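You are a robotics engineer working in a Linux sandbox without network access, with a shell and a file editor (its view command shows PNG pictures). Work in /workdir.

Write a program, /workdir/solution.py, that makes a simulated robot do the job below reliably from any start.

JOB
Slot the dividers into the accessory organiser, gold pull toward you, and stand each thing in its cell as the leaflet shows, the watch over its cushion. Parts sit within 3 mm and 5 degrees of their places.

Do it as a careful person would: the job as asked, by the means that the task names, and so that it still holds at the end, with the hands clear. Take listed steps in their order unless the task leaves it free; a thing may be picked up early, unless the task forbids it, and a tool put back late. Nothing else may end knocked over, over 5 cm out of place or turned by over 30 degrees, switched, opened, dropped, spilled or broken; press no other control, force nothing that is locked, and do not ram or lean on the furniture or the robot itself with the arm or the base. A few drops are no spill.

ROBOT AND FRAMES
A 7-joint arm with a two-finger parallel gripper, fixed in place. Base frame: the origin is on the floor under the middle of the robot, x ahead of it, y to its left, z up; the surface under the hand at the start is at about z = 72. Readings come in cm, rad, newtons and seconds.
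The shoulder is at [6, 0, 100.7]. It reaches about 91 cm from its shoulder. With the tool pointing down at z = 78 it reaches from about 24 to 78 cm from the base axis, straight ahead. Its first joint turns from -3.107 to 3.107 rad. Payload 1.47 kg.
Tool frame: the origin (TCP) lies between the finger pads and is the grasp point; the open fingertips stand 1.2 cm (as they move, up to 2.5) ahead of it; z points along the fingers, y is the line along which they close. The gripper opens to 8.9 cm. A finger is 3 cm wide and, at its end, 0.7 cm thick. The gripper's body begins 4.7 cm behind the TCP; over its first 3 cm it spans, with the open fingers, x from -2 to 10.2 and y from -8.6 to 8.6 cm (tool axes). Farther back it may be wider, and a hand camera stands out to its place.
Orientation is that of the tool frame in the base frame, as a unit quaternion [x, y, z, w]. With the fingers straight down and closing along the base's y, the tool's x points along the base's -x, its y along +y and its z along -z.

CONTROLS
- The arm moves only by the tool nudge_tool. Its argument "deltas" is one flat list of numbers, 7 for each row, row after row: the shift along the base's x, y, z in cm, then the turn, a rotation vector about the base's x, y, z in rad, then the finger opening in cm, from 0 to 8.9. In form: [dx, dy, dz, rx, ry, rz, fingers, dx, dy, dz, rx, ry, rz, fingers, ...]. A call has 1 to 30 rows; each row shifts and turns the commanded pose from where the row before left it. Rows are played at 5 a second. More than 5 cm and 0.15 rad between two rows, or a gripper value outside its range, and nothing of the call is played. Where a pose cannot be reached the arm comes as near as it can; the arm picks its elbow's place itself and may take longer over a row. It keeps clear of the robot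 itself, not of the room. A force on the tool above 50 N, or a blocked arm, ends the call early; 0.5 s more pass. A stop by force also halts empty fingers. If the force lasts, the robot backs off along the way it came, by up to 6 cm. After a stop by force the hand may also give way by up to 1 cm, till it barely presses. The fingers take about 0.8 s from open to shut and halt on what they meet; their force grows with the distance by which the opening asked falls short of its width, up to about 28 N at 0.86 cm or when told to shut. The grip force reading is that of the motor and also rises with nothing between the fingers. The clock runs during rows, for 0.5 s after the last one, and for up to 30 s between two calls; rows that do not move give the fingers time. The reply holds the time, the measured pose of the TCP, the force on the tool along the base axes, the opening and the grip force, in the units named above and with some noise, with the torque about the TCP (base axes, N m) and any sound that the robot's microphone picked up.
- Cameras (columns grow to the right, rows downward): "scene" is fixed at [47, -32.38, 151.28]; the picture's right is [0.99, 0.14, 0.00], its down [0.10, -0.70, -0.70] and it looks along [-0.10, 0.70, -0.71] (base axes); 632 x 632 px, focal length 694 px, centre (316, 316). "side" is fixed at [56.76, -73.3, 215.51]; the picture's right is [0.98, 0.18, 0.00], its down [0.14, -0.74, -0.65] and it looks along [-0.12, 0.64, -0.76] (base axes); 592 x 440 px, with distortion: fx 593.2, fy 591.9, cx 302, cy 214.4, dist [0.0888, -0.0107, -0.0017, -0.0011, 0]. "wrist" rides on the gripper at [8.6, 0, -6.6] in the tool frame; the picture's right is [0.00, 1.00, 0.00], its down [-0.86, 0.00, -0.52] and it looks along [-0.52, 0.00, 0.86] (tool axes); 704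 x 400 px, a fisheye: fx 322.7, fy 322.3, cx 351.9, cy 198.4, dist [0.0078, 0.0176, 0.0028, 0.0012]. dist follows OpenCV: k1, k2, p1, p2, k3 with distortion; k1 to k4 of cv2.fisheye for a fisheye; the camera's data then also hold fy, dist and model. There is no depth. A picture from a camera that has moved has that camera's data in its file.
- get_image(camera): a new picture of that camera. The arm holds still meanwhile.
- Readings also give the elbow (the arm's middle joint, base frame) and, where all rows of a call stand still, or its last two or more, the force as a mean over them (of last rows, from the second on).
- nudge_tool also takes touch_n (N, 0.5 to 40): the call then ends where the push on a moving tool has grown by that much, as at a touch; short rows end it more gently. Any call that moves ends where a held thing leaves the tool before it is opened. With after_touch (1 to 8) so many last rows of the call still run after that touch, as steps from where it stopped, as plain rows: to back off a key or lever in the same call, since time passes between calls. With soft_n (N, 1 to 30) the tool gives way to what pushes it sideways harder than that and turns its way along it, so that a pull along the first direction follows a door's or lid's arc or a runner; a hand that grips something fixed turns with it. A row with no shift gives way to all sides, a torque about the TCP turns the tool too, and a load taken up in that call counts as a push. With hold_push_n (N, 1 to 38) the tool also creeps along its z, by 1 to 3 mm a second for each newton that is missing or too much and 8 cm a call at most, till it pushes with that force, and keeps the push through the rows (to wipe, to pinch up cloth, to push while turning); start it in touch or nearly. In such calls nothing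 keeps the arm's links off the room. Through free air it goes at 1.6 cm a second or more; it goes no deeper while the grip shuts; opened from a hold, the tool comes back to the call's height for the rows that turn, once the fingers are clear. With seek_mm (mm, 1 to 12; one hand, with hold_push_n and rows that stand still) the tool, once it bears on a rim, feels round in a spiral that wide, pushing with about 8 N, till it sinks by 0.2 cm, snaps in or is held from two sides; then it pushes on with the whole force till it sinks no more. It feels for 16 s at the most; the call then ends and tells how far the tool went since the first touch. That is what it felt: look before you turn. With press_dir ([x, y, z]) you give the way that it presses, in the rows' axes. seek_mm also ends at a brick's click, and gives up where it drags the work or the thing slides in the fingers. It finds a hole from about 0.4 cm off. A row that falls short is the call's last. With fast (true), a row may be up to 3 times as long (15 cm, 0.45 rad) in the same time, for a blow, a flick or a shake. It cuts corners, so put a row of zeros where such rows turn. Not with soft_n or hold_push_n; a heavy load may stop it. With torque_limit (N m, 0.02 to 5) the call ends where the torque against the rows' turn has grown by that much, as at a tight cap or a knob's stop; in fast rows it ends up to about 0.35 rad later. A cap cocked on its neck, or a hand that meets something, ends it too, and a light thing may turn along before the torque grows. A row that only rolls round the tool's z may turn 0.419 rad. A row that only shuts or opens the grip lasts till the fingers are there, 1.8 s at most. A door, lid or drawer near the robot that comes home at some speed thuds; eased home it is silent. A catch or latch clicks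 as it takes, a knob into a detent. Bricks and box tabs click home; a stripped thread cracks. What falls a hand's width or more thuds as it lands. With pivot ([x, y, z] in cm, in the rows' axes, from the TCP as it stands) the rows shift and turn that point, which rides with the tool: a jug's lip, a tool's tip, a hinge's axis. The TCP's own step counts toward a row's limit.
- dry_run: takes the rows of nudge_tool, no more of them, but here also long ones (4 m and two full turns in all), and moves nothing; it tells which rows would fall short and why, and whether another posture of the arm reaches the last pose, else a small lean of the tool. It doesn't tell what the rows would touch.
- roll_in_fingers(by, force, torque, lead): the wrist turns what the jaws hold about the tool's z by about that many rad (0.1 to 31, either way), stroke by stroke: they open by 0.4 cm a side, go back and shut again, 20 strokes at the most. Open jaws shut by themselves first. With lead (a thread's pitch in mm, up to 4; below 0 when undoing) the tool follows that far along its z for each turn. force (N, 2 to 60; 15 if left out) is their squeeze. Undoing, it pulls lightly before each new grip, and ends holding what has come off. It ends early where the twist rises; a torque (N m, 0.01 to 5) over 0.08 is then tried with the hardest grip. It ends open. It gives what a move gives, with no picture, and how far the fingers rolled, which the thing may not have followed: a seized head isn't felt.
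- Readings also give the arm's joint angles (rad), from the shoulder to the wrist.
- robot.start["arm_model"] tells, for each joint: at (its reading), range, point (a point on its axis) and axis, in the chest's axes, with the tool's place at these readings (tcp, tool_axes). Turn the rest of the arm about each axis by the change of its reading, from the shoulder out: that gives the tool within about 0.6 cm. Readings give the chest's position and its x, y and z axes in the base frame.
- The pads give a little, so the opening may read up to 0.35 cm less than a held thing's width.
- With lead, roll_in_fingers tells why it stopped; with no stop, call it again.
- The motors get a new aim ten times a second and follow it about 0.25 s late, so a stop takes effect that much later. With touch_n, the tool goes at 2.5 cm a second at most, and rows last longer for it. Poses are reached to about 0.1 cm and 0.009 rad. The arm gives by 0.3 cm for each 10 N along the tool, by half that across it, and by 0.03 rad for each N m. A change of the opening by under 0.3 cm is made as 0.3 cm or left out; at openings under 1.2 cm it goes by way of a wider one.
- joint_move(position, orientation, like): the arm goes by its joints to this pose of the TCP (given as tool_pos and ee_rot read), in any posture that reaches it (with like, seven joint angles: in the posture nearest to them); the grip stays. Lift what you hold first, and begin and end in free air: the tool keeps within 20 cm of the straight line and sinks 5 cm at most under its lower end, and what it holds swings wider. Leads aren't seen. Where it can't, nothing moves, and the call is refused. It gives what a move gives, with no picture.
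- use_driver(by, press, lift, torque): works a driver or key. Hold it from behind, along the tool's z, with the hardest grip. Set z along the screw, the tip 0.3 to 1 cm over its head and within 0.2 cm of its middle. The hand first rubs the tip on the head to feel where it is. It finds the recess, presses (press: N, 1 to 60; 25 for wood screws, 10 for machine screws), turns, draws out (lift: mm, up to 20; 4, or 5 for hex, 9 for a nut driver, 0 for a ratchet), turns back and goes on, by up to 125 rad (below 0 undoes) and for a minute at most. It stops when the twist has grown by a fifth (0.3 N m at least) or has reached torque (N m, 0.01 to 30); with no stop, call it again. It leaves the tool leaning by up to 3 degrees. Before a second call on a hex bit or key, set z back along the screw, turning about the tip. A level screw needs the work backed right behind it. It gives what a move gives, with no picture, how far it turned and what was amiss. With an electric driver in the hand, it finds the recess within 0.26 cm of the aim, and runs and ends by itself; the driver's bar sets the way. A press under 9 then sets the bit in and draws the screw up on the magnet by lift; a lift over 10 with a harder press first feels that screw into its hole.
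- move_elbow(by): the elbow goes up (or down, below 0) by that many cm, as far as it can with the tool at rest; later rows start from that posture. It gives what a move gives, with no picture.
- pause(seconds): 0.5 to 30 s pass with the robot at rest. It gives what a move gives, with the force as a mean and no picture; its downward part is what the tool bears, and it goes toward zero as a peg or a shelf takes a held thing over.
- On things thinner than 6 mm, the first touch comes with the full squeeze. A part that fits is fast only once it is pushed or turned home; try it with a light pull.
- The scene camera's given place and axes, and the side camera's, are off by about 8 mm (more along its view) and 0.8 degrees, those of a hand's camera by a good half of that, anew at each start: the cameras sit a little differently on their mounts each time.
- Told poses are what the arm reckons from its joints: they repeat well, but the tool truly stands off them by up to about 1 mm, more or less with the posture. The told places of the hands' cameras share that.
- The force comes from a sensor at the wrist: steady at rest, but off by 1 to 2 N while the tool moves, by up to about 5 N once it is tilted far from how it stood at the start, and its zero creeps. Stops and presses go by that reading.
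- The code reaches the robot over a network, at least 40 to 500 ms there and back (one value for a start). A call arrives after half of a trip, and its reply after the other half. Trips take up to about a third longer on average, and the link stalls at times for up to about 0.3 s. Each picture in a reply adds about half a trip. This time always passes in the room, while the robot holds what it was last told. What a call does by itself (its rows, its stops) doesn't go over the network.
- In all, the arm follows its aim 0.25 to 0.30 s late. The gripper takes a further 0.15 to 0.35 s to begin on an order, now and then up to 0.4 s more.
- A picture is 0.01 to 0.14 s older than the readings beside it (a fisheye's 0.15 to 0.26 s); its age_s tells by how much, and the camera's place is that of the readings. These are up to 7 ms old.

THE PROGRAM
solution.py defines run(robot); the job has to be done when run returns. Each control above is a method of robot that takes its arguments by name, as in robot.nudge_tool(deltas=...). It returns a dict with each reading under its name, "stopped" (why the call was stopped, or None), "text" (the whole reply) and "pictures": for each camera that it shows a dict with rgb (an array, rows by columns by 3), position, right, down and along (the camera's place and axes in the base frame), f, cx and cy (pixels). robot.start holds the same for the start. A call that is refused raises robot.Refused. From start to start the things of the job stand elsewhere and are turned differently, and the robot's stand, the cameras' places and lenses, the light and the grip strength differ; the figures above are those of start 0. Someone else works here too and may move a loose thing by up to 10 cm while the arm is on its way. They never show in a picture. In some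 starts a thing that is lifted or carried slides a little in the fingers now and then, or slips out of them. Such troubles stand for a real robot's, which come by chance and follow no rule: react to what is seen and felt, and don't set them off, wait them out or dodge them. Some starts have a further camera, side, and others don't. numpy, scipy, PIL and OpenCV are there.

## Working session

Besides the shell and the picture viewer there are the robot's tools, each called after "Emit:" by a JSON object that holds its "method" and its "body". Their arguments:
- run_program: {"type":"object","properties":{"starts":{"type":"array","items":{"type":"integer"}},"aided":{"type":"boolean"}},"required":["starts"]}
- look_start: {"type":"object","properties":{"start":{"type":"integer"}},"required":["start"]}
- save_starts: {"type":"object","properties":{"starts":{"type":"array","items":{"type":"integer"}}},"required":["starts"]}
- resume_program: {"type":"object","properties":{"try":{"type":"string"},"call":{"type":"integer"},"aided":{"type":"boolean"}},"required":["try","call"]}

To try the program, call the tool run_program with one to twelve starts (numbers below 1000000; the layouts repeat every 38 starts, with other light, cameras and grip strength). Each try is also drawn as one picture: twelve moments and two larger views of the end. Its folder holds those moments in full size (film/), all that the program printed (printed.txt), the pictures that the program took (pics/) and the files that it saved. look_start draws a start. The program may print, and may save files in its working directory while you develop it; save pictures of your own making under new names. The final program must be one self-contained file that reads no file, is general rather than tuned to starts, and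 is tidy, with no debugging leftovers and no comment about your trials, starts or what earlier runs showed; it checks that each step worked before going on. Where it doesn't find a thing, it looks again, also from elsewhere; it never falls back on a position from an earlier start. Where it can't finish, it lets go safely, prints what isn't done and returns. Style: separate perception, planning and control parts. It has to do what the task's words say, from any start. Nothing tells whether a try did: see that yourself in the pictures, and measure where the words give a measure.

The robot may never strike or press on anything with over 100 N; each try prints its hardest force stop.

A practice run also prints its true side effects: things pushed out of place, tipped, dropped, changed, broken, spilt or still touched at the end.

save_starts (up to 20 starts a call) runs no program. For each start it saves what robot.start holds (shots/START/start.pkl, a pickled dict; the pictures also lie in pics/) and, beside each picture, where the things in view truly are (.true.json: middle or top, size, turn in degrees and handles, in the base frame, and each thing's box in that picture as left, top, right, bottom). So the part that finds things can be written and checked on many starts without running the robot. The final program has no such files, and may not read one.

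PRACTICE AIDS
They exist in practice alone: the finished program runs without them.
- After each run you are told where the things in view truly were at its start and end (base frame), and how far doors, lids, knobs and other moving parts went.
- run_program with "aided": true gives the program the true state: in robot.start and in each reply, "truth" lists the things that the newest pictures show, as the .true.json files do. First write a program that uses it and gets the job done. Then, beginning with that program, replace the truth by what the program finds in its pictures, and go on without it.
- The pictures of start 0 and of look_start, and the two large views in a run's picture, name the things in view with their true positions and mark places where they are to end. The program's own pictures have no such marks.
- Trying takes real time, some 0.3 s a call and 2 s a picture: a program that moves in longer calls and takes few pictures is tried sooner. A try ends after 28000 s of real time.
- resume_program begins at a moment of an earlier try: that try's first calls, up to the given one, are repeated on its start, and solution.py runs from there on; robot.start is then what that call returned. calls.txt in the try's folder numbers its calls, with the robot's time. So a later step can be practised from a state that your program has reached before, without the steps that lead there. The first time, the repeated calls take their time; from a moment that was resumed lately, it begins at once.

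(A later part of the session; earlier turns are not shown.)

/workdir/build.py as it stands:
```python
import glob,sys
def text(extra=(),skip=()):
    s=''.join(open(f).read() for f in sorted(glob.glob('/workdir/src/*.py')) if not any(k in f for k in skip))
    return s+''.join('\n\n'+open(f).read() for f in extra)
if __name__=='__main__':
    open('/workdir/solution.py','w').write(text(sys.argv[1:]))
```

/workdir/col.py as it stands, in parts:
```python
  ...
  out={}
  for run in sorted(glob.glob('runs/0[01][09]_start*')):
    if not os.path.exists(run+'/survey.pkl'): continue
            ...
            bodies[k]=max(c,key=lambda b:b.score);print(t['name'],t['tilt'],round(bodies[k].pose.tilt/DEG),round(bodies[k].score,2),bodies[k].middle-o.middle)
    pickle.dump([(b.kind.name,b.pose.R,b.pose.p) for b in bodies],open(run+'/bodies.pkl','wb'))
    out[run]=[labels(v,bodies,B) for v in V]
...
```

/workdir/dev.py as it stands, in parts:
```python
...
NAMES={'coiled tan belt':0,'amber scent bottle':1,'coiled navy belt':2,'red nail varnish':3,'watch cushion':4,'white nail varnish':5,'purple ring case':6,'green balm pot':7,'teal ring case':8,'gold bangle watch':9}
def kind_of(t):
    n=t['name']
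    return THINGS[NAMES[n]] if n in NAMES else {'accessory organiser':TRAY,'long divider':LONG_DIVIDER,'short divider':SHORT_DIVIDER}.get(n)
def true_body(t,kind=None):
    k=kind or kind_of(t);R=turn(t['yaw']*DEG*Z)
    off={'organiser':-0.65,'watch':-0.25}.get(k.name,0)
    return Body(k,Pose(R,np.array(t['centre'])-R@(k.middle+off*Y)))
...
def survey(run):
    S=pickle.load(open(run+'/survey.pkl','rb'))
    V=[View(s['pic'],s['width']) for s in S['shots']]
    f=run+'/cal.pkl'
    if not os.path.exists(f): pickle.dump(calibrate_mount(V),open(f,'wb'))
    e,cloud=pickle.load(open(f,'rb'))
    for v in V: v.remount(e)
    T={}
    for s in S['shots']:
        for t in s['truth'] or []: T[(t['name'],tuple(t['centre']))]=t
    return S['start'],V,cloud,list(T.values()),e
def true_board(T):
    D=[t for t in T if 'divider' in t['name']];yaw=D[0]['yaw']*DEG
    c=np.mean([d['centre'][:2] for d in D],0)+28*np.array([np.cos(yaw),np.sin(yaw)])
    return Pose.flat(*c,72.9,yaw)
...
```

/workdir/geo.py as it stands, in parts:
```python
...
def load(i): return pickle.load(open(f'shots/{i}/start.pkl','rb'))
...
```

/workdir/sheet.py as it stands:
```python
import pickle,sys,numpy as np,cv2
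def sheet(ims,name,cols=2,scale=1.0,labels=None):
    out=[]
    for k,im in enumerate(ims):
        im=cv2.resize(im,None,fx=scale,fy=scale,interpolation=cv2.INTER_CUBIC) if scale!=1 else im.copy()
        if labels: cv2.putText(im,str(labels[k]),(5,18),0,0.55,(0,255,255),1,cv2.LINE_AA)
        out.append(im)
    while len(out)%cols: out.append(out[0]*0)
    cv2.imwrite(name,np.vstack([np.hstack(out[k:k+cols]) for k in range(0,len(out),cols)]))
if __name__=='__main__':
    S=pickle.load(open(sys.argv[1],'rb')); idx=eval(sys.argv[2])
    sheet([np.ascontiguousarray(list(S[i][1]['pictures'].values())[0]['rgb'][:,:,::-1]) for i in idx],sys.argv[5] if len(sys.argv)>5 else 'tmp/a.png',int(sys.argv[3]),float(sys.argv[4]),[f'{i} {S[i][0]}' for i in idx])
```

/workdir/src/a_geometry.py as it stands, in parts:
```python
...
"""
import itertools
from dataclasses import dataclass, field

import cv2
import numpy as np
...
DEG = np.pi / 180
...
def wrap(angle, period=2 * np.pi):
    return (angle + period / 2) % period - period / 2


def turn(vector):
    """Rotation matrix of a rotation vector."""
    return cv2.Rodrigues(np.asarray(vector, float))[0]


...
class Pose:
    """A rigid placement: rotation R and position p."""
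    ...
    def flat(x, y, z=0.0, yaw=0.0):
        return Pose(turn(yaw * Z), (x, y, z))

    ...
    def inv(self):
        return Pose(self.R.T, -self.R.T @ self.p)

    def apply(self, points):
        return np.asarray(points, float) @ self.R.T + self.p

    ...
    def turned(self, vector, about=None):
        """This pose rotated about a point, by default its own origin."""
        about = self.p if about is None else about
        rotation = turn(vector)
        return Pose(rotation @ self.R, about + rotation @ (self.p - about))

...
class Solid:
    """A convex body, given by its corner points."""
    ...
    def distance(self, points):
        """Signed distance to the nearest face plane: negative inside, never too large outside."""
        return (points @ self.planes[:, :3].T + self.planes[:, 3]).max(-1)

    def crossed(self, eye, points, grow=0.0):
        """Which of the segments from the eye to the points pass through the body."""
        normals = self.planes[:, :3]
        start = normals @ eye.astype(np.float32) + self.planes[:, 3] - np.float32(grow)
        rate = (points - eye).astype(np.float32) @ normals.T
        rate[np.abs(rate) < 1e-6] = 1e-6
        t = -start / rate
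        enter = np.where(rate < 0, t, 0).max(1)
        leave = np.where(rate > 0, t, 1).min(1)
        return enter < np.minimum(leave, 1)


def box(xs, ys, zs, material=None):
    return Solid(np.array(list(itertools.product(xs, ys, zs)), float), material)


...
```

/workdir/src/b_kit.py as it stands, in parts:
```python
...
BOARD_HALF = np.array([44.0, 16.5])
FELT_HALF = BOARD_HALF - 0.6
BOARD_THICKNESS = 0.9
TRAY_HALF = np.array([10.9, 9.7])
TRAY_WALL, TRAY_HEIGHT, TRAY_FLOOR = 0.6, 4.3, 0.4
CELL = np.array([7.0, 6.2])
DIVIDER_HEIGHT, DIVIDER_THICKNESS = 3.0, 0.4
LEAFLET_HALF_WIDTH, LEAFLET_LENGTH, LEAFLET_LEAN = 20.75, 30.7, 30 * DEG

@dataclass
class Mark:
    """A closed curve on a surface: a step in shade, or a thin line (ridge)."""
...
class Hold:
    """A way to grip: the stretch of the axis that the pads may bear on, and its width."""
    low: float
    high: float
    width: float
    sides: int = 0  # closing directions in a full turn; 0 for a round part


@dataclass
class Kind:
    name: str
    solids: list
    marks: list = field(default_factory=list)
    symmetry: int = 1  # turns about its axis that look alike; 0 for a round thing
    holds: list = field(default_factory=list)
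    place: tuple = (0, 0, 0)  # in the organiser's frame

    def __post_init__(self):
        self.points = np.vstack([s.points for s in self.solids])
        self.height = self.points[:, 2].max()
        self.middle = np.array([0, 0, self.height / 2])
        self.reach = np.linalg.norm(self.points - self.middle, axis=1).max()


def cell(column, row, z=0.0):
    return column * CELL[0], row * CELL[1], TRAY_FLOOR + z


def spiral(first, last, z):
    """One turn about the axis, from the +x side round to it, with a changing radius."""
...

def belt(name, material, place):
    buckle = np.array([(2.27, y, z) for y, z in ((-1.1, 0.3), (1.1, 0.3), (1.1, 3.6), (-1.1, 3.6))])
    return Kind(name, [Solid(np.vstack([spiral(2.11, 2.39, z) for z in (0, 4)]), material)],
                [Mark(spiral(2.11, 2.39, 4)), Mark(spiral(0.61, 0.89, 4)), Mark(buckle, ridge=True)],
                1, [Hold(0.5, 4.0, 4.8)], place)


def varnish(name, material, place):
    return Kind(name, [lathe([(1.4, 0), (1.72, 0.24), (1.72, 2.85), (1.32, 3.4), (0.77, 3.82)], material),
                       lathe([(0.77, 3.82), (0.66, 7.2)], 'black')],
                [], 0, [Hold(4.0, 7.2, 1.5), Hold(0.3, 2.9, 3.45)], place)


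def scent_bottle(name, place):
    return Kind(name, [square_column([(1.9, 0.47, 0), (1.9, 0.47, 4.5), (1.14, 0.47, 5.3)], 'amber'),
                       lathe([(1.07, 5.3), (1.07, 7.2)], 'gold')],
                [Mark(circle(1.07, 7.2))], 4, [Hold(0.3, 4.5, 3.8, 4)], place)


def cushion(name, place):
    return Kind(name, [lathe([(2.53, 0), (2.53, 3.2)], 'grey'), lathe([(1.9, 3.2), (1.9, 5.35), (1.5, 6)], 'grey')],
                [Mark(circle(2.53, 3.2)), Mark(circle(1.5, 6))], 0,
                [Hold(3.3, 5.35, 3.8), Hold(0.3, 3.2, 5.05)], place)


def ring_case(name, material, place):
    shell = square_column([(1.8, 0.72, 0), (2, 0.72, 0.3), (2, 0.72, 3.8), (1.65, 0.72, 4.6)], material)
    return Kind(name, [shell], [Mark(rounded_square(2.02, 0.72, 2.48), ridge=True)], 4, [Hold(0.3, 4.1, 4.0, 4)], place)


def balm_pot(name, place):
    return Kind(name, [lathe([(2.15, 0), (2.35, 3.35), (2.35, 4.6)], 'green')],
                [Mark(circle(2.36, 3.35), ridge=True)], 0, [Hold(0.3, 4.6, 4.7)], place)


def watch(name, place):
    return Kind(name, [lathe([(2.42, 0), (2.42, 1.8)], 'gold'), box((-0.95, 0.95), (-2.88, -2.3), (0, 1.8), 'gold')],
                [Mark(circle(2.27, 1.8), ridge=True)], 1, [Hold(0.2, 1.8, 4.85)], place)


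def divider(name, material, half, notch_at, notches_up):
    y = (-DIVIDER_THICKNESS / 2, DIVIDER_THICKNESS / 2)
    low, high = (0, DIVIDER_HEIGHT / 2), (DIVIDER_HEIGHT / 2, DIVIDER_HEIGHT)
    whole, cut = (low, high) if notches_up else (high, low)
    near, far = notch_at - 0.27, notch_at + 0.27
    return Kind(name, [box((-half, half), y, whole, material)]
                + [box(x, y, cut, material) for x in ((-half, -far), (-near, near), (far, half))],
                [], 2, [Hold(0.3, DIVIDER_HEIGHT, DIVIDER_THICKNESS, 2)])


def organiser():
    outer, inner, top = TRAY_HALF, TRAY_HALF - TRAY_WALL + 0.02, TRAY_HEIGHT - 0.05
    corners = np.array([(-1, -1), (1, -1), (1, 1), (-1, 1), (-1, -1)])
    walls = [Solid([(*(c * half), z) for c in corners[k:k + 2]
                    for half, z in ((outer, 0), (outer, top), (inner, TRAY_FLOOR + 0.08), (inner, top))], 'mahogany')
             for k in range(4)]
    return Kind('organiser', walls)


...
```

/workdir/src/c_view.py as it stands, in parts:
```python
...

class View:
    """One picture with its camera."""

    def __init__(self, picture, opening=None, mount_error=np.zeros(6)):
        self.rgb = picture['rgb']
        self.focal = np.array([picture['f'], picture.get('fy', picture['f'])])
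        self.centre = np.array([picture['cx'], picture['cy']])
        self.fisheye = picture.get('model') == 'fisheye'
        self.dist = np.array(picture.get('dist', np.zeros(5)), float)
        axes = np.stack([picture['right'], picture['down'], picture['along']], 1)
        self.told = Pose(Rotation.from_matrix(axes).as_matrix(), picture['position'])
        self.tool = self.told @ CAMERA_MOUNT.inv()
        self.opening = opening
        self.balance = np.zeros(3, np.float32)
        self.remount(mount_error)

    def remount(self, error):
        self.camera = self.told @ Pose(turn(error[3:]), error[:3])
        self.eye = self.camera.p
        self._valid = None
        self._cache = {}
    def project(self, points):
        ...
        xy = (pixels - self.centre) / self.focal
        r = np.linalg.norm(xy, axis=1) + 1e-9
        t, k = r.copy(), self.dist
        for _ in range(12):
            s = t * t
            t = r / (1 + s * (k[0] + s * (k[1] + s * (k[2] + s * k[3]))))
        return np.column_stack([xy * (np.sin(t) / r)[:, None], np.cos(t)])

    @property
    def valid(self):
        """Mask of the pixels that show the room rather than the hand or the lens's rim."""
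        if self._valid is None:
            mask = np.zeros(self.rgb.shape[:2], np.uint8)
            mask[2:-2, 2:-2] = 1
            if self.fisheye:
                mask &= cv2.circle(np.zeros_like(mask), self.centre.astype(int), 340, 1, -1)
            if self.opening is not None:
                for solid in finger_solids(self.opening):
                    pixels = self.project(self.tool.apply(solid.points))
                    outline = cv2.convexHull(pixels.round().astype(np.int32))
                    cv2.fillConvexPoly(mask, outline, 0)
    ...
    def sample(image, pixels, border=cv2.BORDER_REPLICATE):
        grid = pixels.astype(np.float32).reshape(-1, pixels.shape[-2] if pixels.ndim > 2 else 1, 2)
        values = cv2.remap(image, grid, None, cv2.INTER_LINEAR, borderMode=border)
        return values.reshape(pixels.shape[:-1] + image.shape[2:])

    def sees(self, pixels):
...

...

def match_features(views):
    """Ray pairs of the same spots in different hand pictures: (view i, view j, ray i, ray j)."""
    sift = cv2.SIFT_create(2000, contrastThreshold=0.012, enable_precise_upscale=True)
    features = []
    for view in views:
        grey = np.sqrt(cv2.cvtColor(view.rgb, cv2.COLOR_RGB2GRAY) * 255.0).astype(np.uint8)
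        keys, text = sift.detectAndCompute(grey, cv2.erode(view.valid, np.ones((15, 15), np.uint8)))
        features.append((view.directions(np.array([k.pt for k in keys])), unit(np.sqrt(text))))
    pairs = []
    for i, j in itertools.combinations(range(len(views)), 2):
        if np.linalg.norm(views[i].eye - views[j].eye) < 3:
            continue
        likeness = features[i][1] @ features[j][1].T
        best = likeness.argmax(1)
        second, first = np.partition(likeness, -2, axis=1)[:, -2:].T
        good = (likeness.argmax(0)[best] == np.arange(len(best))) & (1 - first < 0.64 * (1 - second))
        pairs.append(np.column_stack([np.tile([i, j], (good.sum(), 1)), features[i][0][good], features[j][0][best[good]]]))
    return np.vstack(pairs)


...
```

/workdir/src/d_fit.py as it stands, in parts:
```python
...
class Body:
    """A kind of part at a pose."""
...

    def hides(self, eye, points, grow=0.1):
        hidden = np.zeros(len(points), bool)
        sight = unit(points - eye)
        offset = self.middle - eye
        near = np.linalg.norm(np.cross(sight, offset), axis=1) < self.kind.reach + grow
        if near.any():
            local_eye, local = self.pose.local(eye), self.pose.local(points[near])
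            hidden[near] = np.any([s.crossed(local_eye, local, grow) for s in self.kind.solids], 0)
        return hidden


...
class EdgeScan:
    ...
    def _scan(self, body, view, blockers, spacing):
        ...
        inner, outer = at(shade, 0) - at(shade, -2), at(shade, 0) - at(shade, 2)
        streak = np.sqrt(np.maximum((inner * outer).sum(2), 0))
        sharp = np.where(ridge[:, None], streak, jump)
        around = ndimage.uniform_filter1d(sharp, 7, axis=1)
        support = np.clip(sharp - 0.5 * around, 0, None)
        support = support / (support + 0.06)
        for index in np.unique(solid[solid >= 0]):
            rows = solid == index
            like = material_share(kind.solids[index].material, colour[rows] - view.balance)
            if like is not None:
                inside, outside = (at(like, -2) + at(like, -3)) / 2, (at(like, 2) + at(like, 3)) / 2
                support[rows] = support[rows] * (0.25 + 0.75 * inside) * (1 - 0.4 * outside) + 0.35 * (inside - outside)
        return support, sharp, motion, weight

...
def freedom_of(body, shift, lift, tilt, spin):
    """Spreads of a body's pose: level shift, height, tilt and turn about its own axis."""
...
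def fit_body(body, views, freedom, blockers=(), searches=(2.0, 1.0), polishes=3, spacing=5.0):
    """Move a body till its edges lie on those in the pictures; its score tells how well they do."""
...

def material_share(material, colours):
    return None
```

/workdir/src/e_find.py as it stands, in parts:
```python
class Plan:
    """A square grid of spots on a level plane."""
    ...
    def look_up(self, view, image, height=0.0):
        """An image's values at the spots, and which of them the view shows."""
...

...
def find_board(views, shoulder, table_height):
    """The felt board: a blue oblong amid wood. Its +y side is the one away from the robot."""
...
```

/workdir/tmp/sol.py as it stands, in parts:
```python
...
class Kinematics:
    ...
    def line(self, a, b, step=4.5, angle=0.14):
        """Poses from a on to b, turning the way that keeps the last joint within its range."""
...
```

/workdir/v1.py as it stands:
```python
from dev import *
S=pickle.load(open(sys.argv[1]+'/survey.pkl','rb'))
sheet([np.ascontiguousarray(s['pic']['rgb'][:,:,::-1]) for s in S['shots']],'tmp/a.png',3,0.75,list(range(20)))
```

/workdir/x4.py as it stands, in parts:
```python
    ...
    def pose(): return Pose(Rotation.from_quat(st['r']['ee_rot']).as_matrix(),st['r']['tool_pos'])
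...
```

View /workdir/tmp/a.png

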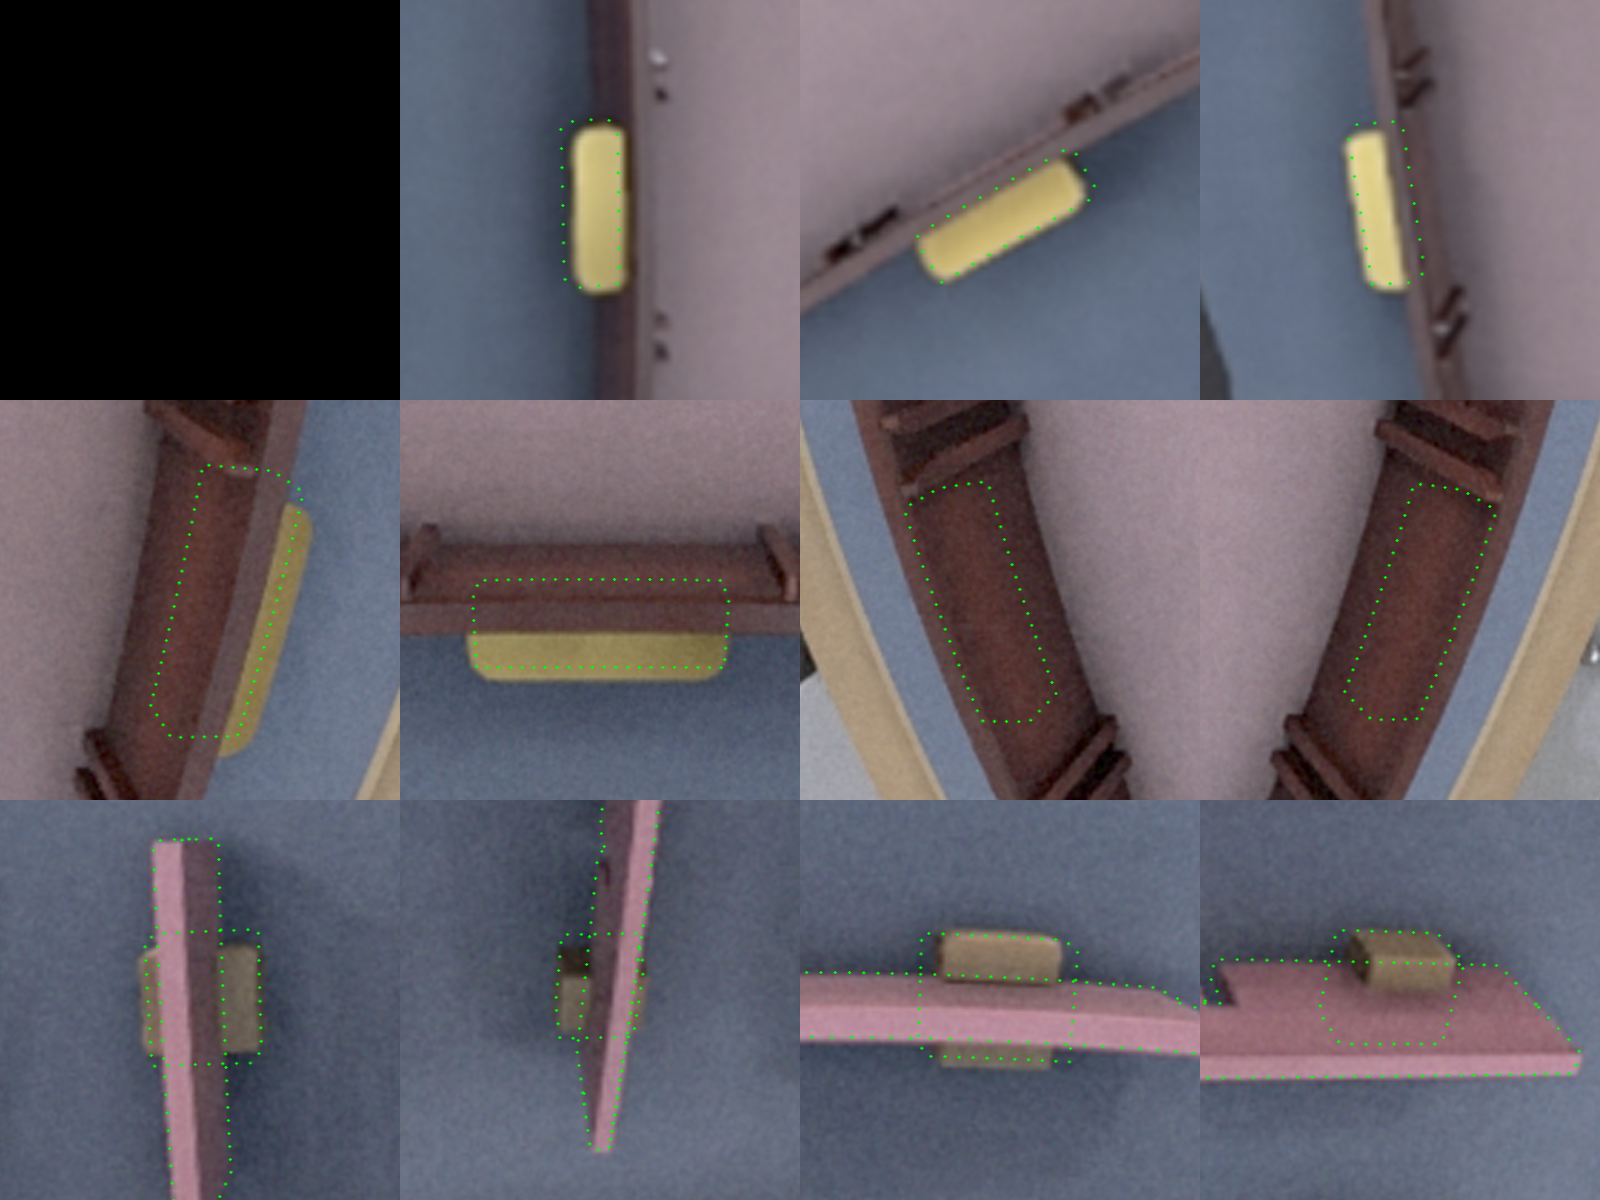

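```bash
cd /workdir; python3 - <<'E'
s=open('src/a_geometry.py').read()
s=s.replace("import itertools\nfrom dataclasses import dataclass, field\n","import itertools\nfrom dataclasses import dataclass, field\nfrom functools import cache, cached_property\n")
s=s.replace('''    def crossed(self, eye''','''    def skin(self, spacing):
        """Points spread over the surface, edges included."""
        rows = []
        for corners in self.points[ConvexHull(self.points).simplices]:
            count = int(np.linalg.norm(corners - np.roll(corners, 1, 0), axis=1).max() / spacing) + 2
            u, v = np.triu_indices(count)
            rows.append(np.stack([u, v - u, count - 1 - v], 1) / (count - 1) @ corners)
        points = np.vstack([self.points, *rows])
        return points[np.unique((points / (spacing, spacing, 0.6 * spacing)).round(), axis=0, return_index=True)[1]]

    def crossed(self, eye''')
open('src/a_geometry.py','w').write(s)

s=open('src/b_kit.py').read()
s=s.replace('''    sides: int = 0  # closing directions in a full turn; 0 for a round part


@dataclass
class Kind:''','''    sides: int = 0  # closing directions in a full turn; 0 for a round part
    axis: Pose = field(default_factory=Pose)  # its z is the gripped axis, its y a closing direction
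    cost: float = 0.0


@dataclass(eq=False)
class Kind:''')
s=s.replace('''    place: tuple = (0, 0, 0)  # in the organiser's frame
''','''    bore: float = 0.0  # radius of a hole along the axis
''')
s=s.replace('''axis=1).max()


def cell(column, row, z=0.0):
    return column * CELL[0], row * CELL[1], TRAY_FLOOR + z


''','''axis=1).max()

    @cached_property
    def skin(self):
        return np.vstack([s.skin(max(0.4, self.reach / 25)) for s in self.solids])


''')
s=s.replace(", place)",")").replace("def belt(name, material)","def belt(name, material)")
s=s.replace("1, [Hold(0.2, 1.8, 4.85)])","1, [Hold(0.2, 1.8, 4.85)], bore=2.15)")
s=s.replace("[], 2, [Hold(0.3, DIVIDER_HEIGHT, DIVIDER_THICKNESS, 2)])","""[], 2, [Hold(0.3, DIVIDER_HEIGHT, DIVIDER_THICKNESS, 2, Pose(p=x * X), 0.25 * abs(x))
                        for x in (0, -1.2, 1.2, -6.2, 6.2)])""")
a=s.index("    return Kind('organiser', walls)")
s=s[:a]+'''    holds = [Hold(1.5, TRAY_HEIGHT, TRAY_WALL, 2, Pose.flat(*(side * (TRAY_HALF - TRAY_WALL / 2)), 0, yaw))
             for side, yaw in (((0, 1), 0), ((1, 0), np.pi / 2), ((-1, 0), np.pi / 2))]
    return Kind('organiser', walls, [], 2, holds)


def leaflet(thickness):
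    top = LEAFLET_LENGTH * np.array([np.sin(LEAFLET_LEAN), np.cos(LEAFLET_LEAN)])
    return Kind('leaflet', [Solid([(x, *yz) for x in (-LEAFLET_HALF_WIDTH, LEAFLET_HALF_WIDTH)
                                   for yz in ((0, 0), top, (thickness, 0))])])


def cell(column, row, z=0.0):
    return Pose(p=(column * CELL[0], row * CELL[1], TRAY_FLOOR + z))


BOARD = Kind('board', [box((-FELT_HALF[0], FELT_HALF[0]), (-FELT_HALF[1], FELT_HALF[1]), (-0.01, 0), 'felt')])
LEAFLET_SHEET, LEAFLET_STAND = leaflet(0.1), leaflet(18.0)
HOLDERS = Kind('holders', [box((x - 0.85, x + 0.85), (-0.85, 0.85), (0, 1.1)) for x in (-6.5, 6.5)])
TRAY = organiser()
PULL = Kind('pull', [box((-2.1, 2.1), (-TRAY_HALF[1] - 1.3, -TRAY_HALF[1]), (2.8, 3.5), 'gold')])
LONG_DIVIDER = divider('long divider', 'white', 10.2, CELL[0] / 2, True)
SHORT_DIVIDER = divider('short divider', 'rose', 9.0, CELL[1] / 2, False)
CUSHION, WATCH = cushion('watch cushion'), watch('watch')

# The leaflet's steps in their order: each part with its place in the organiser's frame.
LEAFLET_STEPS = [
    (LONG_DIVIDER, cell(0, 0.5)), (LONG_DIVIDER, cell(0, -0.5)),
    (SHORT_DIVIDER, cell(-0.5, 0).turned(np.pi / 2 * Z)), (SHORT_DIVIDER, cell(0.5, 0).turned(np.pi / 2 * Z)),
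    (belt('tan belt', 'tan'), cell(-1, 1)), (scent_bottle('scent bottle'), cell(0, 1)),
    (belt('navy belt', 'navy'), cell(1, 1)),
    (varnish('red varnish', 'red'), cell(-1, 0)), (CUSHION, cell(0, 0)),
    (varnish('white varnish', 'white'), cell(1, 0)),
    (ring_case('purple ring case', 'purple'), cell(-1, -1)), (balm_pot('balm pot'), cell(0, -1)),
    (ring_case('teal ring case', 'teal'), cell(1, -1)),
    (WATCH, cell(0, 0, 3.2))]

# Each material's colour against the felt's (see View.colours): the mean, and the lower triangle
# of the root of the covariance.
PALETTE = {
'''+open('tmp/pal.txt').read().rstrip().rstrip(',')+'}\n'
open('src/b_kit.py','w').write(s)

s=open('src/c_view.py').read()
s=s.replace('''class View:''','''COLOUR_PITCH, COLOUR_ORIGIN, COLOUR_BINS = np.array([0.15, 0.02, 0.02]), np.array([-2.1, -1.2, -1.5]), (27, 150, 120)


@cache
def likeness_tables():
    """For each material and colour: how that material compares with the likeliest one, from 0 to 1."""
    colours = np.indices(COLOUR_BINS).reshape(3, -1).T * COLOUR_PITCH + COLOUR_ORIGIN
    odds = {}
    for material, (mean, triangle) in PALETTE.items():
        root = np.zeros((3, 3))
        root[np.tril_indices(3)] = triangle
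        off = (((colours - mean) @ np.linalg.inv(root).T) ** 2).sum(1)
        odds[material] = ((1 + off / 6) ** -4.5 / np.linalg.det(root)).astype(np.float32)
    best = np.maximum(np.max(list(odds.values()), 0), 0.5)
    return {material: np.sqrt(value / best) for material, value in odds.items()}


class View:''')
s=s.replace('''

def match_features''','''
    def likeness(self, material):
        """How much each pixel looks like a material."""
        if 'bins' not in self._cache:
            bins = np.rint((self.colours() - self.balance - COLOUR_ORIGIN) / COLOUR_PITCH).astype(int)
            self._cache['bins'] = np.ravel_multi_index(bins.transpose(2, 0, 1), COLOUR_BINS, 'clip').astype(np.int32)
        if material not in self._cache:
            self._cache[material] = likeness_tables()[material][self._cache['bins']]
        return self._cache[material]


def match_features''')
s=s.replace('''    def __init__(self, picture, opening=None, mount_error=np.zeros(6)):''','''    def __init__(self, picture, opening=None, mount_error=np.zeros(6), balance=np.zeros(3)):''')
s=s.replace('''        self.balance = np.zeros(3, np.float32)
        self.remount(mount_error)

    def remount(self, error):
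        self.camera = self.told @ Pose(turn(error[3:]), error[:3])
        self.eye = self.camera.p
''','''        self.correct(mount_error, balance)

    def correct(self, mount_error, balance):
        """Take account of how the camera sits on its mount, and of the felt's colour in its pictures."""
        self.camera = self.told @ Pose(turn(mount_error[3:]), mount_error[:3])
        self.eye = self.camera.p
        self.balance = balance
''')
open('src/c_view.py','w').write(s)

s=open('src/d_fit.py').read()
s=s[:s.index("\n\ndef material_share")]
s=s.replace('''            like = material_share(kind.solids[index].material, colour[rows] - view.balance)
            if like is not None:
''','''            if kind.solids[index].material:
                like = view.sample(view.likeness(kind.solids[index].material), line[rows])
''')
s=s.replace("@dataclass\nclass Body","@dataclass(eq=False)\nclass Body")
s=s.replace('''    def hides(''','''    @property
    def skin(self):
        return self.pose.apply(self.kind.skin)

    def hides(''')
open('src/d_fit.py','w').write(s)

s=open('dev.py').read()
s=s.replace("def kind_of(t):","THINGS=[k for k,_ in LEAFLET_STEPS[4:]]\ndef kind_of(t):").replace("    for v in V: v.remount(e)\n","    for v in V: v.correct(e,np.zeros(3))\n")
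open('dev.py','w').write(s)
E
cat >> src/e_find.py <<'E'


def felt_colour(views, board):
    plan = Plan(board.pose, FELT_HALF, 1.0)
    return np.median(np.vstack([colour[shown] for colour, shown in (plan.look_up(v, v.colours()) for v in views)]), 0)


def find_leaflet(views, cloud, board):
    """The leaflet's stand behind the board: its plane from the cloud of spots, its ends from its edges."""
    spots = board.pose.local(cloud) + BOARD_THICKNESS * Z
    foot = spots[:, 1] - spots[:, 2] * np.tan(LEAFLET_LEAN)
    raised = (spots[:, 2] > 3) & (spots[:, 2] < 26) & (np.abs(spots[:, 0]) < 50) & (foot > 10) & (foot < 40)
    if raised.sum() < 20:
        return None
    counts, edges = np.histogram(foot[raised], 30, (10, 40))
    on_sheet = raised & (np.abs(foot - edges[counts.argmax()] - 0.5) < 1)
    x, y = np.percentile(spots[on_sheet, 0], (2, 98)).mean(), np.median(foot[on_sheet])
    guesses = [Body(LEAFLET_SHEET, board.pose @ Pose(p=(x + dx, y, -BOARD_THICKNESS))) for dx in (-3, 0, 3)]
    best = max((fit_body(g, views, freedom_of(g, 1.0, 0, 0, 0.02)) for g in guesses), key=lambda b: b.score)
    return Body(LEAFLET_STAND, best.pose, best.score)


def ground_under(board, points):
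    """The height of the board or of the table under points."""
    on_board = np.all(np.abs(board.pose.local(points)[..., :2]) < BOARD_HALF, -1)
    return board.pose.p[2] - BOARD_THICKNESS * ~on_board


class Finder:
    """Finds parts anywhere on the table: likely spots by colour in all views at once, then fits of their edges."""

    def __init__(self, views, board):
        self.views, self.board = views, board
        self.plan = Plan(board.pose @ Pose(p=(5, 5, 0)), (65, 33), 0.4)
        self._pixels = {}

    def evidence(self, material, height):
        """For each spot of a level slice, how well the views agree that the material is there."""
        if height not in self._pixels:
            pixels = [v.project(self.plan.points(height)).astype(np.float32) for v in self.views]
            self._pixels[height] = [(p, v.sees(p)) for p, v in zip(pixels, self.views)]
        total = sum(np.log(v.sample(v.likeness(material), p) + 0.15) * shown
                    for v, (p, shown) in zip(self.views, self._pixels[height]))
        return np.exp((total + 0.7 * np.log(0.15)) / (sum(shown for _, shown in self._pixels[height]) + 0.7))

    def spots(self, kind, height, count, taken=()):
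        """The spots and turns at which a slice looks most like the kind's cross-section."""
        evidence = self.evidence(kind.solids[0].material, height).astype(np.float32)
        reach = self.plan.pitch * np.ceil(kind.reach / self.plan.pitch + 5)
        grid = Plan(Pose(), (reach, reach), self.plan.pitch)
        best, best_yaw = np.full(evidence.shape, -1.0), np.zeros(evidence.shape)
        for yaw in np.arange(0, 180, 2.0) * DEG if kind.symmetry == 2 else [0.0]:
            points = Pose.flat(0, 0, -0.9, yaw).local(grid.local)
            away = np.min([s.distance(points) for s in kind.solids], 0)
            if kind.bore:
                away = np.maximum(away, kind.bore - np.linalg.norm(points[..., :2], axis=-1))
            inside, around = away < 0.1, (away > 0.9) & (away < 1.9)
            match = cv2.filter2D(evidence, -1, (inside / inside.sum() - around / around.sum()).astype(np.float32))
            best_yaw[match > best], best = yaw, np.maximum(match, best)
        points, found = self.plan.points(), []
        for body in taken:
            best[np.linalg.norm((points - body.middle)[..., :2], axis=2) < 1.8] = -1
        for _ in range(count):
            k = np.unravel_index(best.argmax(), best.shape)
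            found.append((best[k], points[k], self.board.pose.yaw + best_yaw[k]))
            off = Pose.flat(*points[k], found[-1][2]).local(points)
            best[(np.abs(off[..., 0]) < max(3, kind.reach)) & (np.abs(off[..., 1]) < 3)] = -1
        return found

    def resting_poses(self, kind, spot, yaw, level):
        """The ways in which a part may stand, lean or lie at a spot."""
        upright = Pose.flat(*spot[:2], level, yaw)
        if kind.symmetry == 2:
            return [upright]
        poses = [upright.turned(a * DEG * Z) for a in ((0, 30, 60) if kind.symmetry == 4 else (0,))]
        local = self.board.pose.local(spot)[:2]
        overhang = np.abs(local) - BOARD_HALF
        for k in np.flatnonzero(np.abs(overhang) < 3):
            lean = 16 * DEG * np.cross(Z, self.board.pose.R[:, k] * np.sign(local[k]))
            middle = np.array([*spot[:2], self.board.pose.p[2] - 0.45])
            poses += [Pose(p.R, middle).turned(lean) for p in poses if p.tilt < 0.01]
        if not kind.bore:
            main = kind.solids[0]
            for a in np.arange(0, 360, 30) * DEG:
                R = turn(a * Z) @ turn(np.pi / 2 * Y)
                poses.append(Pose(R, np.array([*spot[:2], level + main.points[:, 1].max()]) - R @ main.centre))
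        return poses

    def find(self, kind, blockers, heights=(0.6,)):
        """The best fitting body of a kind; its score tells whether it is really there."""
        heights = (2.2,) if kind.symmetry == 2 else heights
        spots = sorted(((*s, h) for h in heights for s in self.spots(kind, h, 3, blockers)), key=lambda s: -s[0])
        best = None
        for strength, spot, yaw, height in spots[:4]:
            if best and (best.score > SURE_FIT or strength < 0.3 * spots[0][0]):
                break
            level = ground_under(self.board, spot) if height < 3 else self.board.pose.p[2] + height - 0.6
            views = best_views(self.views, spot, 6)
            guesses = [Body(kind, pose) for pose in self.resting_poses(kind, spot, yaw, level)]
            guesses = [fit_body(g, views, loose(g), blockers, (2.0,), 1, 8.0) for g in guesses]
            for guess in sorted(guesses, key=lambda b: -b.score)[:3]:
                fit = fit_body(guess, self.views, loose(guess), blockers, (1.5, 1.0))
                best = fit if best is None or fit.score > best.score else best
        return face_right_way(best, self.views, blockers)


SURE_FIT, FAIR_FIT = 0.6, 0.42


def best_views(views, point, count):
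    """The nearest views that show a point."""
    showing = [v for v in views if v.sees(v.project(point[None]))[0]]
    return sorted(showing, key=lambda v: np.linalg.norm(v.eye - point))[:count]


def loose(body, share=1.0):
    """How far a body's pose may be off when only its spot is known."""
    if body.kind is TRAY:
        return share * freedom_of(body, 0.6, 0.15, 0, 0.04)
    if body.kind.symmetry == 2:
        return share * np.column_stack([freedom_of(body, 0.5, 0.2, 0, 0.03), np.r_[0, 0, 0, 0.08 * body.pose.R[:, 0]]])
    return share * freedom_of(body, 0.5, 0.35, 0.14, 0.25)


def face_right_way(body, views, blockers):
    """Settle which way a pull, a buckle or a watch face points."""
    if body.kind is TRAY:
        trays = [Body(TRAY, body.pose.turned(k * np.pi * Z), body.score) for k in (0, 1)]
        pulls = [Body(PULL, tray.pose) for tray in trays]
        scores = [fit_body(p, views, freedom_of(p, 0.05, 0.1, 0, 0), [body, *blockers], (), 1, 2.0).score for p in pulls]
        return trays[int(np.argmax(scores))]
    if body.kind.symmetry != 1:
        return body
    guesses = [Body(body.kind, body.pose @ Pose.flat(0, 0, 0, a)) for a in np.arange(0, 360, 20) * DEG]
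    guesses = [fit_body(g, views, freedom_of(g, 0.1, 0.05, 0.02, 0.12), blockers, (1.0,), 1, 4.0) for g in guesses]
    best = max(guesses, key=lambda b: b.score)
    return fit_body(best, views, loose(best, 0.3), blockers, (), 3, 3.0)
E
cat > t9.py <<'E'
from dev import *
def err(b,o):
    k=b.kind;d=np.linalg.norm(b.middle-o.middle)
    tilt=np.arccos(np.clip(b.pose.R[:,2]@o.pose.R[:,2],-1,1))/DEG
    sp=0 if not k.symmetry or o.pose.tilt>0.1 else wrap((o.pose.inv()@b.pose).yaw,2*np.pi/(1 if k is TRAY else k.symmetry))/DEG
    return d,tilt,sp
runs=sys.argv[1:] or sorted(glob.glob('runs/0[01][09]_start*'))
for run in runs:
    st,V,cloud,T,e=survey(run);t0=time.time()
    kinds={k.name:k for k in [TRAY]+[k for k,_ in LEAFLET_STEPS]}
    truth=[Body(kinds[n],Pose(R,p)) for n,R,p in pickle.load(open(run+'/bodies.pkl','rb'))]
    for t in T:
        if t['tilt']<2 and kind_of(t):
            o=true_body(t);k=np.argmin([np.linalg.norm(x.middle-o.middle) for x in truth]);truth[k]=o
    B=find_board(V,np.array([6,0,100.7]),72)
    bal=felt_colour(V,B)
    for v in V: v.correct(e,bal)
    B=fit_body(B,V,freedom_of(B,0.7,0.3,0,0.015))
    L=find_leaflet(V,cloud,B)
    print(run,'board',true_board(T).local(B.pose.p),round(B.score,2),'leaflet',B.pose.local(L.pose.p),round(wrap(L.pose.yaw-B.pose.yaw)/DEG,1),round(L.score,2))
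    F=Finder(V,B);found=[];out=''
    for k in [TRAY]+[k for k,_ in LEAFLET_STEPS]:
        b=F.find(k,found);found.append(b)
        d=min(err(b,o) for o in truth if o.kind is k)
        out+=f' {b.score:.2f}'
        if d[0]>0.3 or d[1]>4 or abs(d[2])>4: print('   ',k.name,np.round(d,1),round(b.score,2))
    print('  ',out,round(time.time()-t0,1))
E
python3 t9.py
```

```text
Traceback (most recent call last):
  File "/workdir/t9.py", line 13, in <module>
    if t['tilt']<2 and kind_of(t):
       ~^^^^^^^^
KeyError: 'tilt'
```

```bash
cd /workdir; sed -i "s/if t\['tilt'\]<2 and kind_of(t):/if kind_of(t) and t['tilt']<2:/" t9.py; python3 -c "
from dev import *
st,V,c,T,e=survey('runs/009_start0')
print([t for t in T if not kind_of(t)])"; python3 t9.py
```

```text
[{'name': 'floral shorts', 'centre': [-11.3, 83.3, 75.4], 'corners': [[1.9, 91.2, 72.2], [-8.3, 97.8, 72.3], [-22.6, 79.7, 72.1], [-10.0, 71.5, 75.4]], 'top_z': 83.5, 'own_corners': [[-8.8, 79.3, 72.1], [-0.3, 89.1, 72.1], [-7.7, 96.4, 72.5], [-20.0, 87.8, 72.2]], 'lies_open': 0.18, 'neck': [-7.4, 90.1, 72.1]}, {'name': 'blue felt board', 'centre': [32.2, 46.3, 73.0], 'size': [88.0, 33.0, 2.0], 'yaw': -45.0, 'tilt': 0, 'foot_top_z': [72.0, 74.0]}, {'name': 'leaflet', 'centre': [54.0, 68.2, 85.3], 'size': [42.0, 19.3, 26.5], 'yaw': -45.0, 'tilt': 0, 'foot_top_z': [72.0, 98.5]}]
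runs/009_start0 board [-0.12  0.23 -0.15] 0.9 leaflet [ 0.35 21.52 -0.9 ] 0.1 0.53
    tan belt [0.1 2.  7.6] 0.9
    watch [0.2 7.9 0.6] 0.67
    0.79 1.11 1.06 1.09 1.07 0.90 0.95 0.84 0.99 0.81 1.02 0.90 0.91 0.89 0.67 12.7
runs/009_start19 board [ 0.02  0.24 -0.14] 0.89 leaflet [ 9.55 21.08 -0.9 ] -3.3 0.47
    short divider [0.4 2.3 0.1] 1.1
    navy belt [ 0.2  0.9 -4.6] 0.79
    teal ring case [ 0.4  4.  -1.5] 0.79
    watch [ 0.3  5.5 -0.7] 0.68
    0.78 1.02 1.10 1.05 1.10 0.83 0.77 0.79 0.96 0.78 0.74 0.82 0.74 0.79 0.68 13.4
runs/009_start4 board [ 0.05  0.2  -0.04] 1.01 leaflet [-10.86  21.41  -0.9 ] -2.3 0.57
    short divider [ 0.4  2.6 -0.1] 1.08
    tan belt [   0.2    1.5 -133.1] 0.81
    watch [ 0.4  5.5 -1.7] 0.77
    0.66 1.07 1.02 1.07 1.08 0.81 0.82 0.85 1.07 0.76 1.00 0.89 0.70 0.81 0.77 12.8
runs/009_start5 board [-0.22  0.46 -0.17] 0.99 leaflet [-6.97 22.31 -0.9 ] 0.1 0.59
    organiser [ 0.3  0.  -0.2] 0.75
    short divider [0.4 1.2 0.2] 1.07
    short divider [0.4 1.9 0.2] 1.1
    tan belt [  0.3   1.1 -51.1] 0.87
    scent bottle [0.3 1.  0.6] 0.97
    red varnish [0.3 1.2 0. ] 1.07
    watch cushion [0.3 0.4 0. ] 0.73
    white varnish [0.4 1.  0. ] 1.05
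    purple ring case [ 0.4  3.3 -1. ] 0.91
    0.75 1.00 1.09 1.07 1.10 0.87 0.97 0.87 1.07 0.73 1.05 0.91 0.72 0.87 0.62 12.4
runs/010_start1 board [-0.08  0.05  0.01] 0.83 leaflet [ 0.23 18.58 -0.9 ] -0.2 0.65
    long divider [0.4 0.6 0.1] 1.04
    long divider [ 0.4  1.2 -0. ] 0.96
    short divider [0.3 1.4 0.2] 1.0
    short divider [0.4 1.3 0. ] 1.01
    tan belt [  0.3   3.9 129.5] 0.78
    scent bottle [ 97.1 111.4   3.5] 0.3
    white varnish [28.8 80.6  0. ] 0.48
    watch [ 0.4  5.9 -1.9] 0.68
    0.78 1.04 0.96 1.00 1.01 0.78 0.30 0.83 1.03 0.69 0.48 0.80 0.73 0.91 0.68 15.9
runs/010_start11 board [ 0.03  0.3  -0.05] 0.93 leaflet [-1.05 20.76 -0.9 ] -1.3 0.53
    long divider [0.4 1.7 0.1] 0.93
    long divider [0.4 2.2 0.2] 1.05
    short divider [0.4 0.4 0.1] 1.01
    navy belt [ 0.4 89.9 94.7] 0.78
    0.73 0.93 1.05 1.01 1.02 0.74 0.80 0.78 0.99 0.71 0.99 0.79 0.79 0.76 0.75 12.6
runs/010_start14 board [-0.05  0.2  -0.15] 1.05 leaflet [ 0.27 21.58 -0.9 ] -0.6 0.58
    tan belt [0.1 1.2 8.2] 0.88
    0.70 1.02 0.94 0.98 1.03 0.88 0.95 0.93 1.03 0.62 1.02 0.86 0.71 0.85 0.82 12.5
runs/010_start15 board [ 0.03  0.19 -0.1 ] 1.0 leaflet [-4.24 20.51 -0.9 ] 2.4 0.55
    long divider [ 0.3  1.6 -0.2] 1.04
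    short divider [ 0.3  0.1 -0.2] 0.99
    watch [0.3 6.5 1.8] 0.58
    0.74 1.04 1.00 0.96 0.99 0.78 0.73 0.76 0.93 0.75 0.93 0.76 0.72 0.80 0.58 12.8
runs/010_start21 board [-0.14  0.44 -0.19] 0.92 leaflet [-0.56 22.11 -0.9 ] -0.1 0.63
    0.82 0.98 1.06 1.05 1.02 0.80 0.95 0.84 1.04 0.79 1.09 0.87 0.79 0.92 0.76 13.6
runs/010_start23 board [ 0.03  0.29 -0.12] 1.04 leaflet [-7.47 20.07 -0.9 ] -0.7 0.57
    watch [ 0.4 10.6 -1.5] 0.52
    0.80 1.04 1.00 1.07 1.04 0.76 0.86 0.90 1.02 0.75 0.93 0.85 0.79 0.92 0.52 12.9
runs/010_start29 board [-0.05  0.15 -0.12] 0.99 leaflet [-1.05 22.24 -0.9 ] 0.9 0.61
    tan belt [0.1 1.2 4.9] 0.74
    navy belt [  0.3   3.  -34.7] 0.79
    watch [0.3 3.1 0. ] 0.46
    0.69 1.05 1.01 1.00 0.95 0.74 0.81 0.79 1.04 0.65 0.77 0.82 0.69 0.92 0.46 15.5
runs/010_start32 board [-0.17  0.02 -0.12] 0.99 leaflet [ 2.47 22.68 -0.9 ] 1.5 0.58
    long divider [ 0.3  1.2 -0.2] 0.97
    long divider [ 0.3  0.  -0.3] 0.94
    short divider [ 0.4  0.4 -0.2] 1.02
    watch [ 0.3  1.5 -0.3] 0.77
    0.67 0.97 0.94 0.98 1.02 0.90 0.91 0.84 0.93 0.64 0.97 0.91 0.76 0.84 0.77 14.5
runs/010_start7 board [-0.1   0.36 -0.07] 0.92 leaflet [10.33 21.96 -0.9 ] -0.8 0.61
    long divider [0.4 1.2 0.1] 0.93
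    long divider [ 0.3  1.3 -0.1] 0.98
    short divider [0.3 0.9 0. ] 1.04
    watch cushion [21.8 85.7  0. ] 0.32
    white varnish [35.3 86.3  0. ] 0.44
    watch [ 0.3 12.3 -0.7] 0.68
    0.71 0.93 0.98 0.97 1.04 0.85 0.78 0.65 0.59 0.32 0.44 0.86 0.67 0.81 0.68 19.0
runs/010_start8 board [-0.05  0.19 -0.13] 0.95 leaflet [-7.7  18.66 -0.9 ] -1.1 0.57
    long divider [0.3 0.4 0.1] 0.91
    long divider [0.3 1.8 0.1] 1.02
    short divider [0.3 3.3 0.1] 1.05
    tan belt [0.1 2.  8. ] 0.88
    watch [0.4 9.7 3.8] 0.6
    0.70 0.91 1.02 0.96 1.05 0.88 0.89 0.81 0.88 0.75 0.95 0.84 0.74 0.82 0.60 14.8
```

```bash
cd /workdir; python3 - <<'E'
from dev import *
for run in sorted(glob.glob('runs/0[01][09]_start*')):
    st,V,c,T,e=survey(run);B=true_board(T)
    for t in T:
        if t['name']=='leaflet': print(run,B.local(t['centre']),t['size'],t['yaw']-round(B.yaw/DEG))
        elif t['name']=='floral shorts': print('    shorts',B.local(t['corners'])[:,0].max().round(1),t['top_z'])
        elif not kind_of(t) and 'board' not in t['name']: print(t)
E
python3 v1.py runs/010_start7
```

```text
    shorts -47.7 83.5
runs/009_start0 [-0.07 31.18 12.4 ] [42.0, 19.3, 26.5] 0.0
    shorts -45.8 83.5
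runs/009_start19 [ 0.23 31.38 12.4 ] [42.0, 19.3, 26.5] -3.0
    shorts -47.7 83.5
    shorts -47.6 83.5
runs/010_start1 [-0.14 28.28 12.4 ] [42.0, 19.3, 26.5] 0.0
runs/010_start11 [-0.28 30.34 12.4 ] [42.0, 19.3, 26.5] -1.0
    shorts -47.6 83.5
runs/010_start14 [ 0.07 31.18 12.4 ] [42.0, 19.3, 26.5] 0.0
runs/010_start15 [-4.67 30.12 12.4 ] [42.0, 19.3, 26.5] 3.0
runs/010_start21 [-0.16 31.92 12.4 ] [42.0, 19.3, 26.5] 0.0
runs/010_start29 [-1.5  31.85 12.4 ] [42.0, 19.3, 26.5] 1.0
runs/010_start32 [ 1.91 32.17 12.4 ] [42.0, 19.3, 26.5] 2.0
runs/010_start7 [10.04 31.68 12.4 ] [42.0, 19.3, 26.5] -1.0
```

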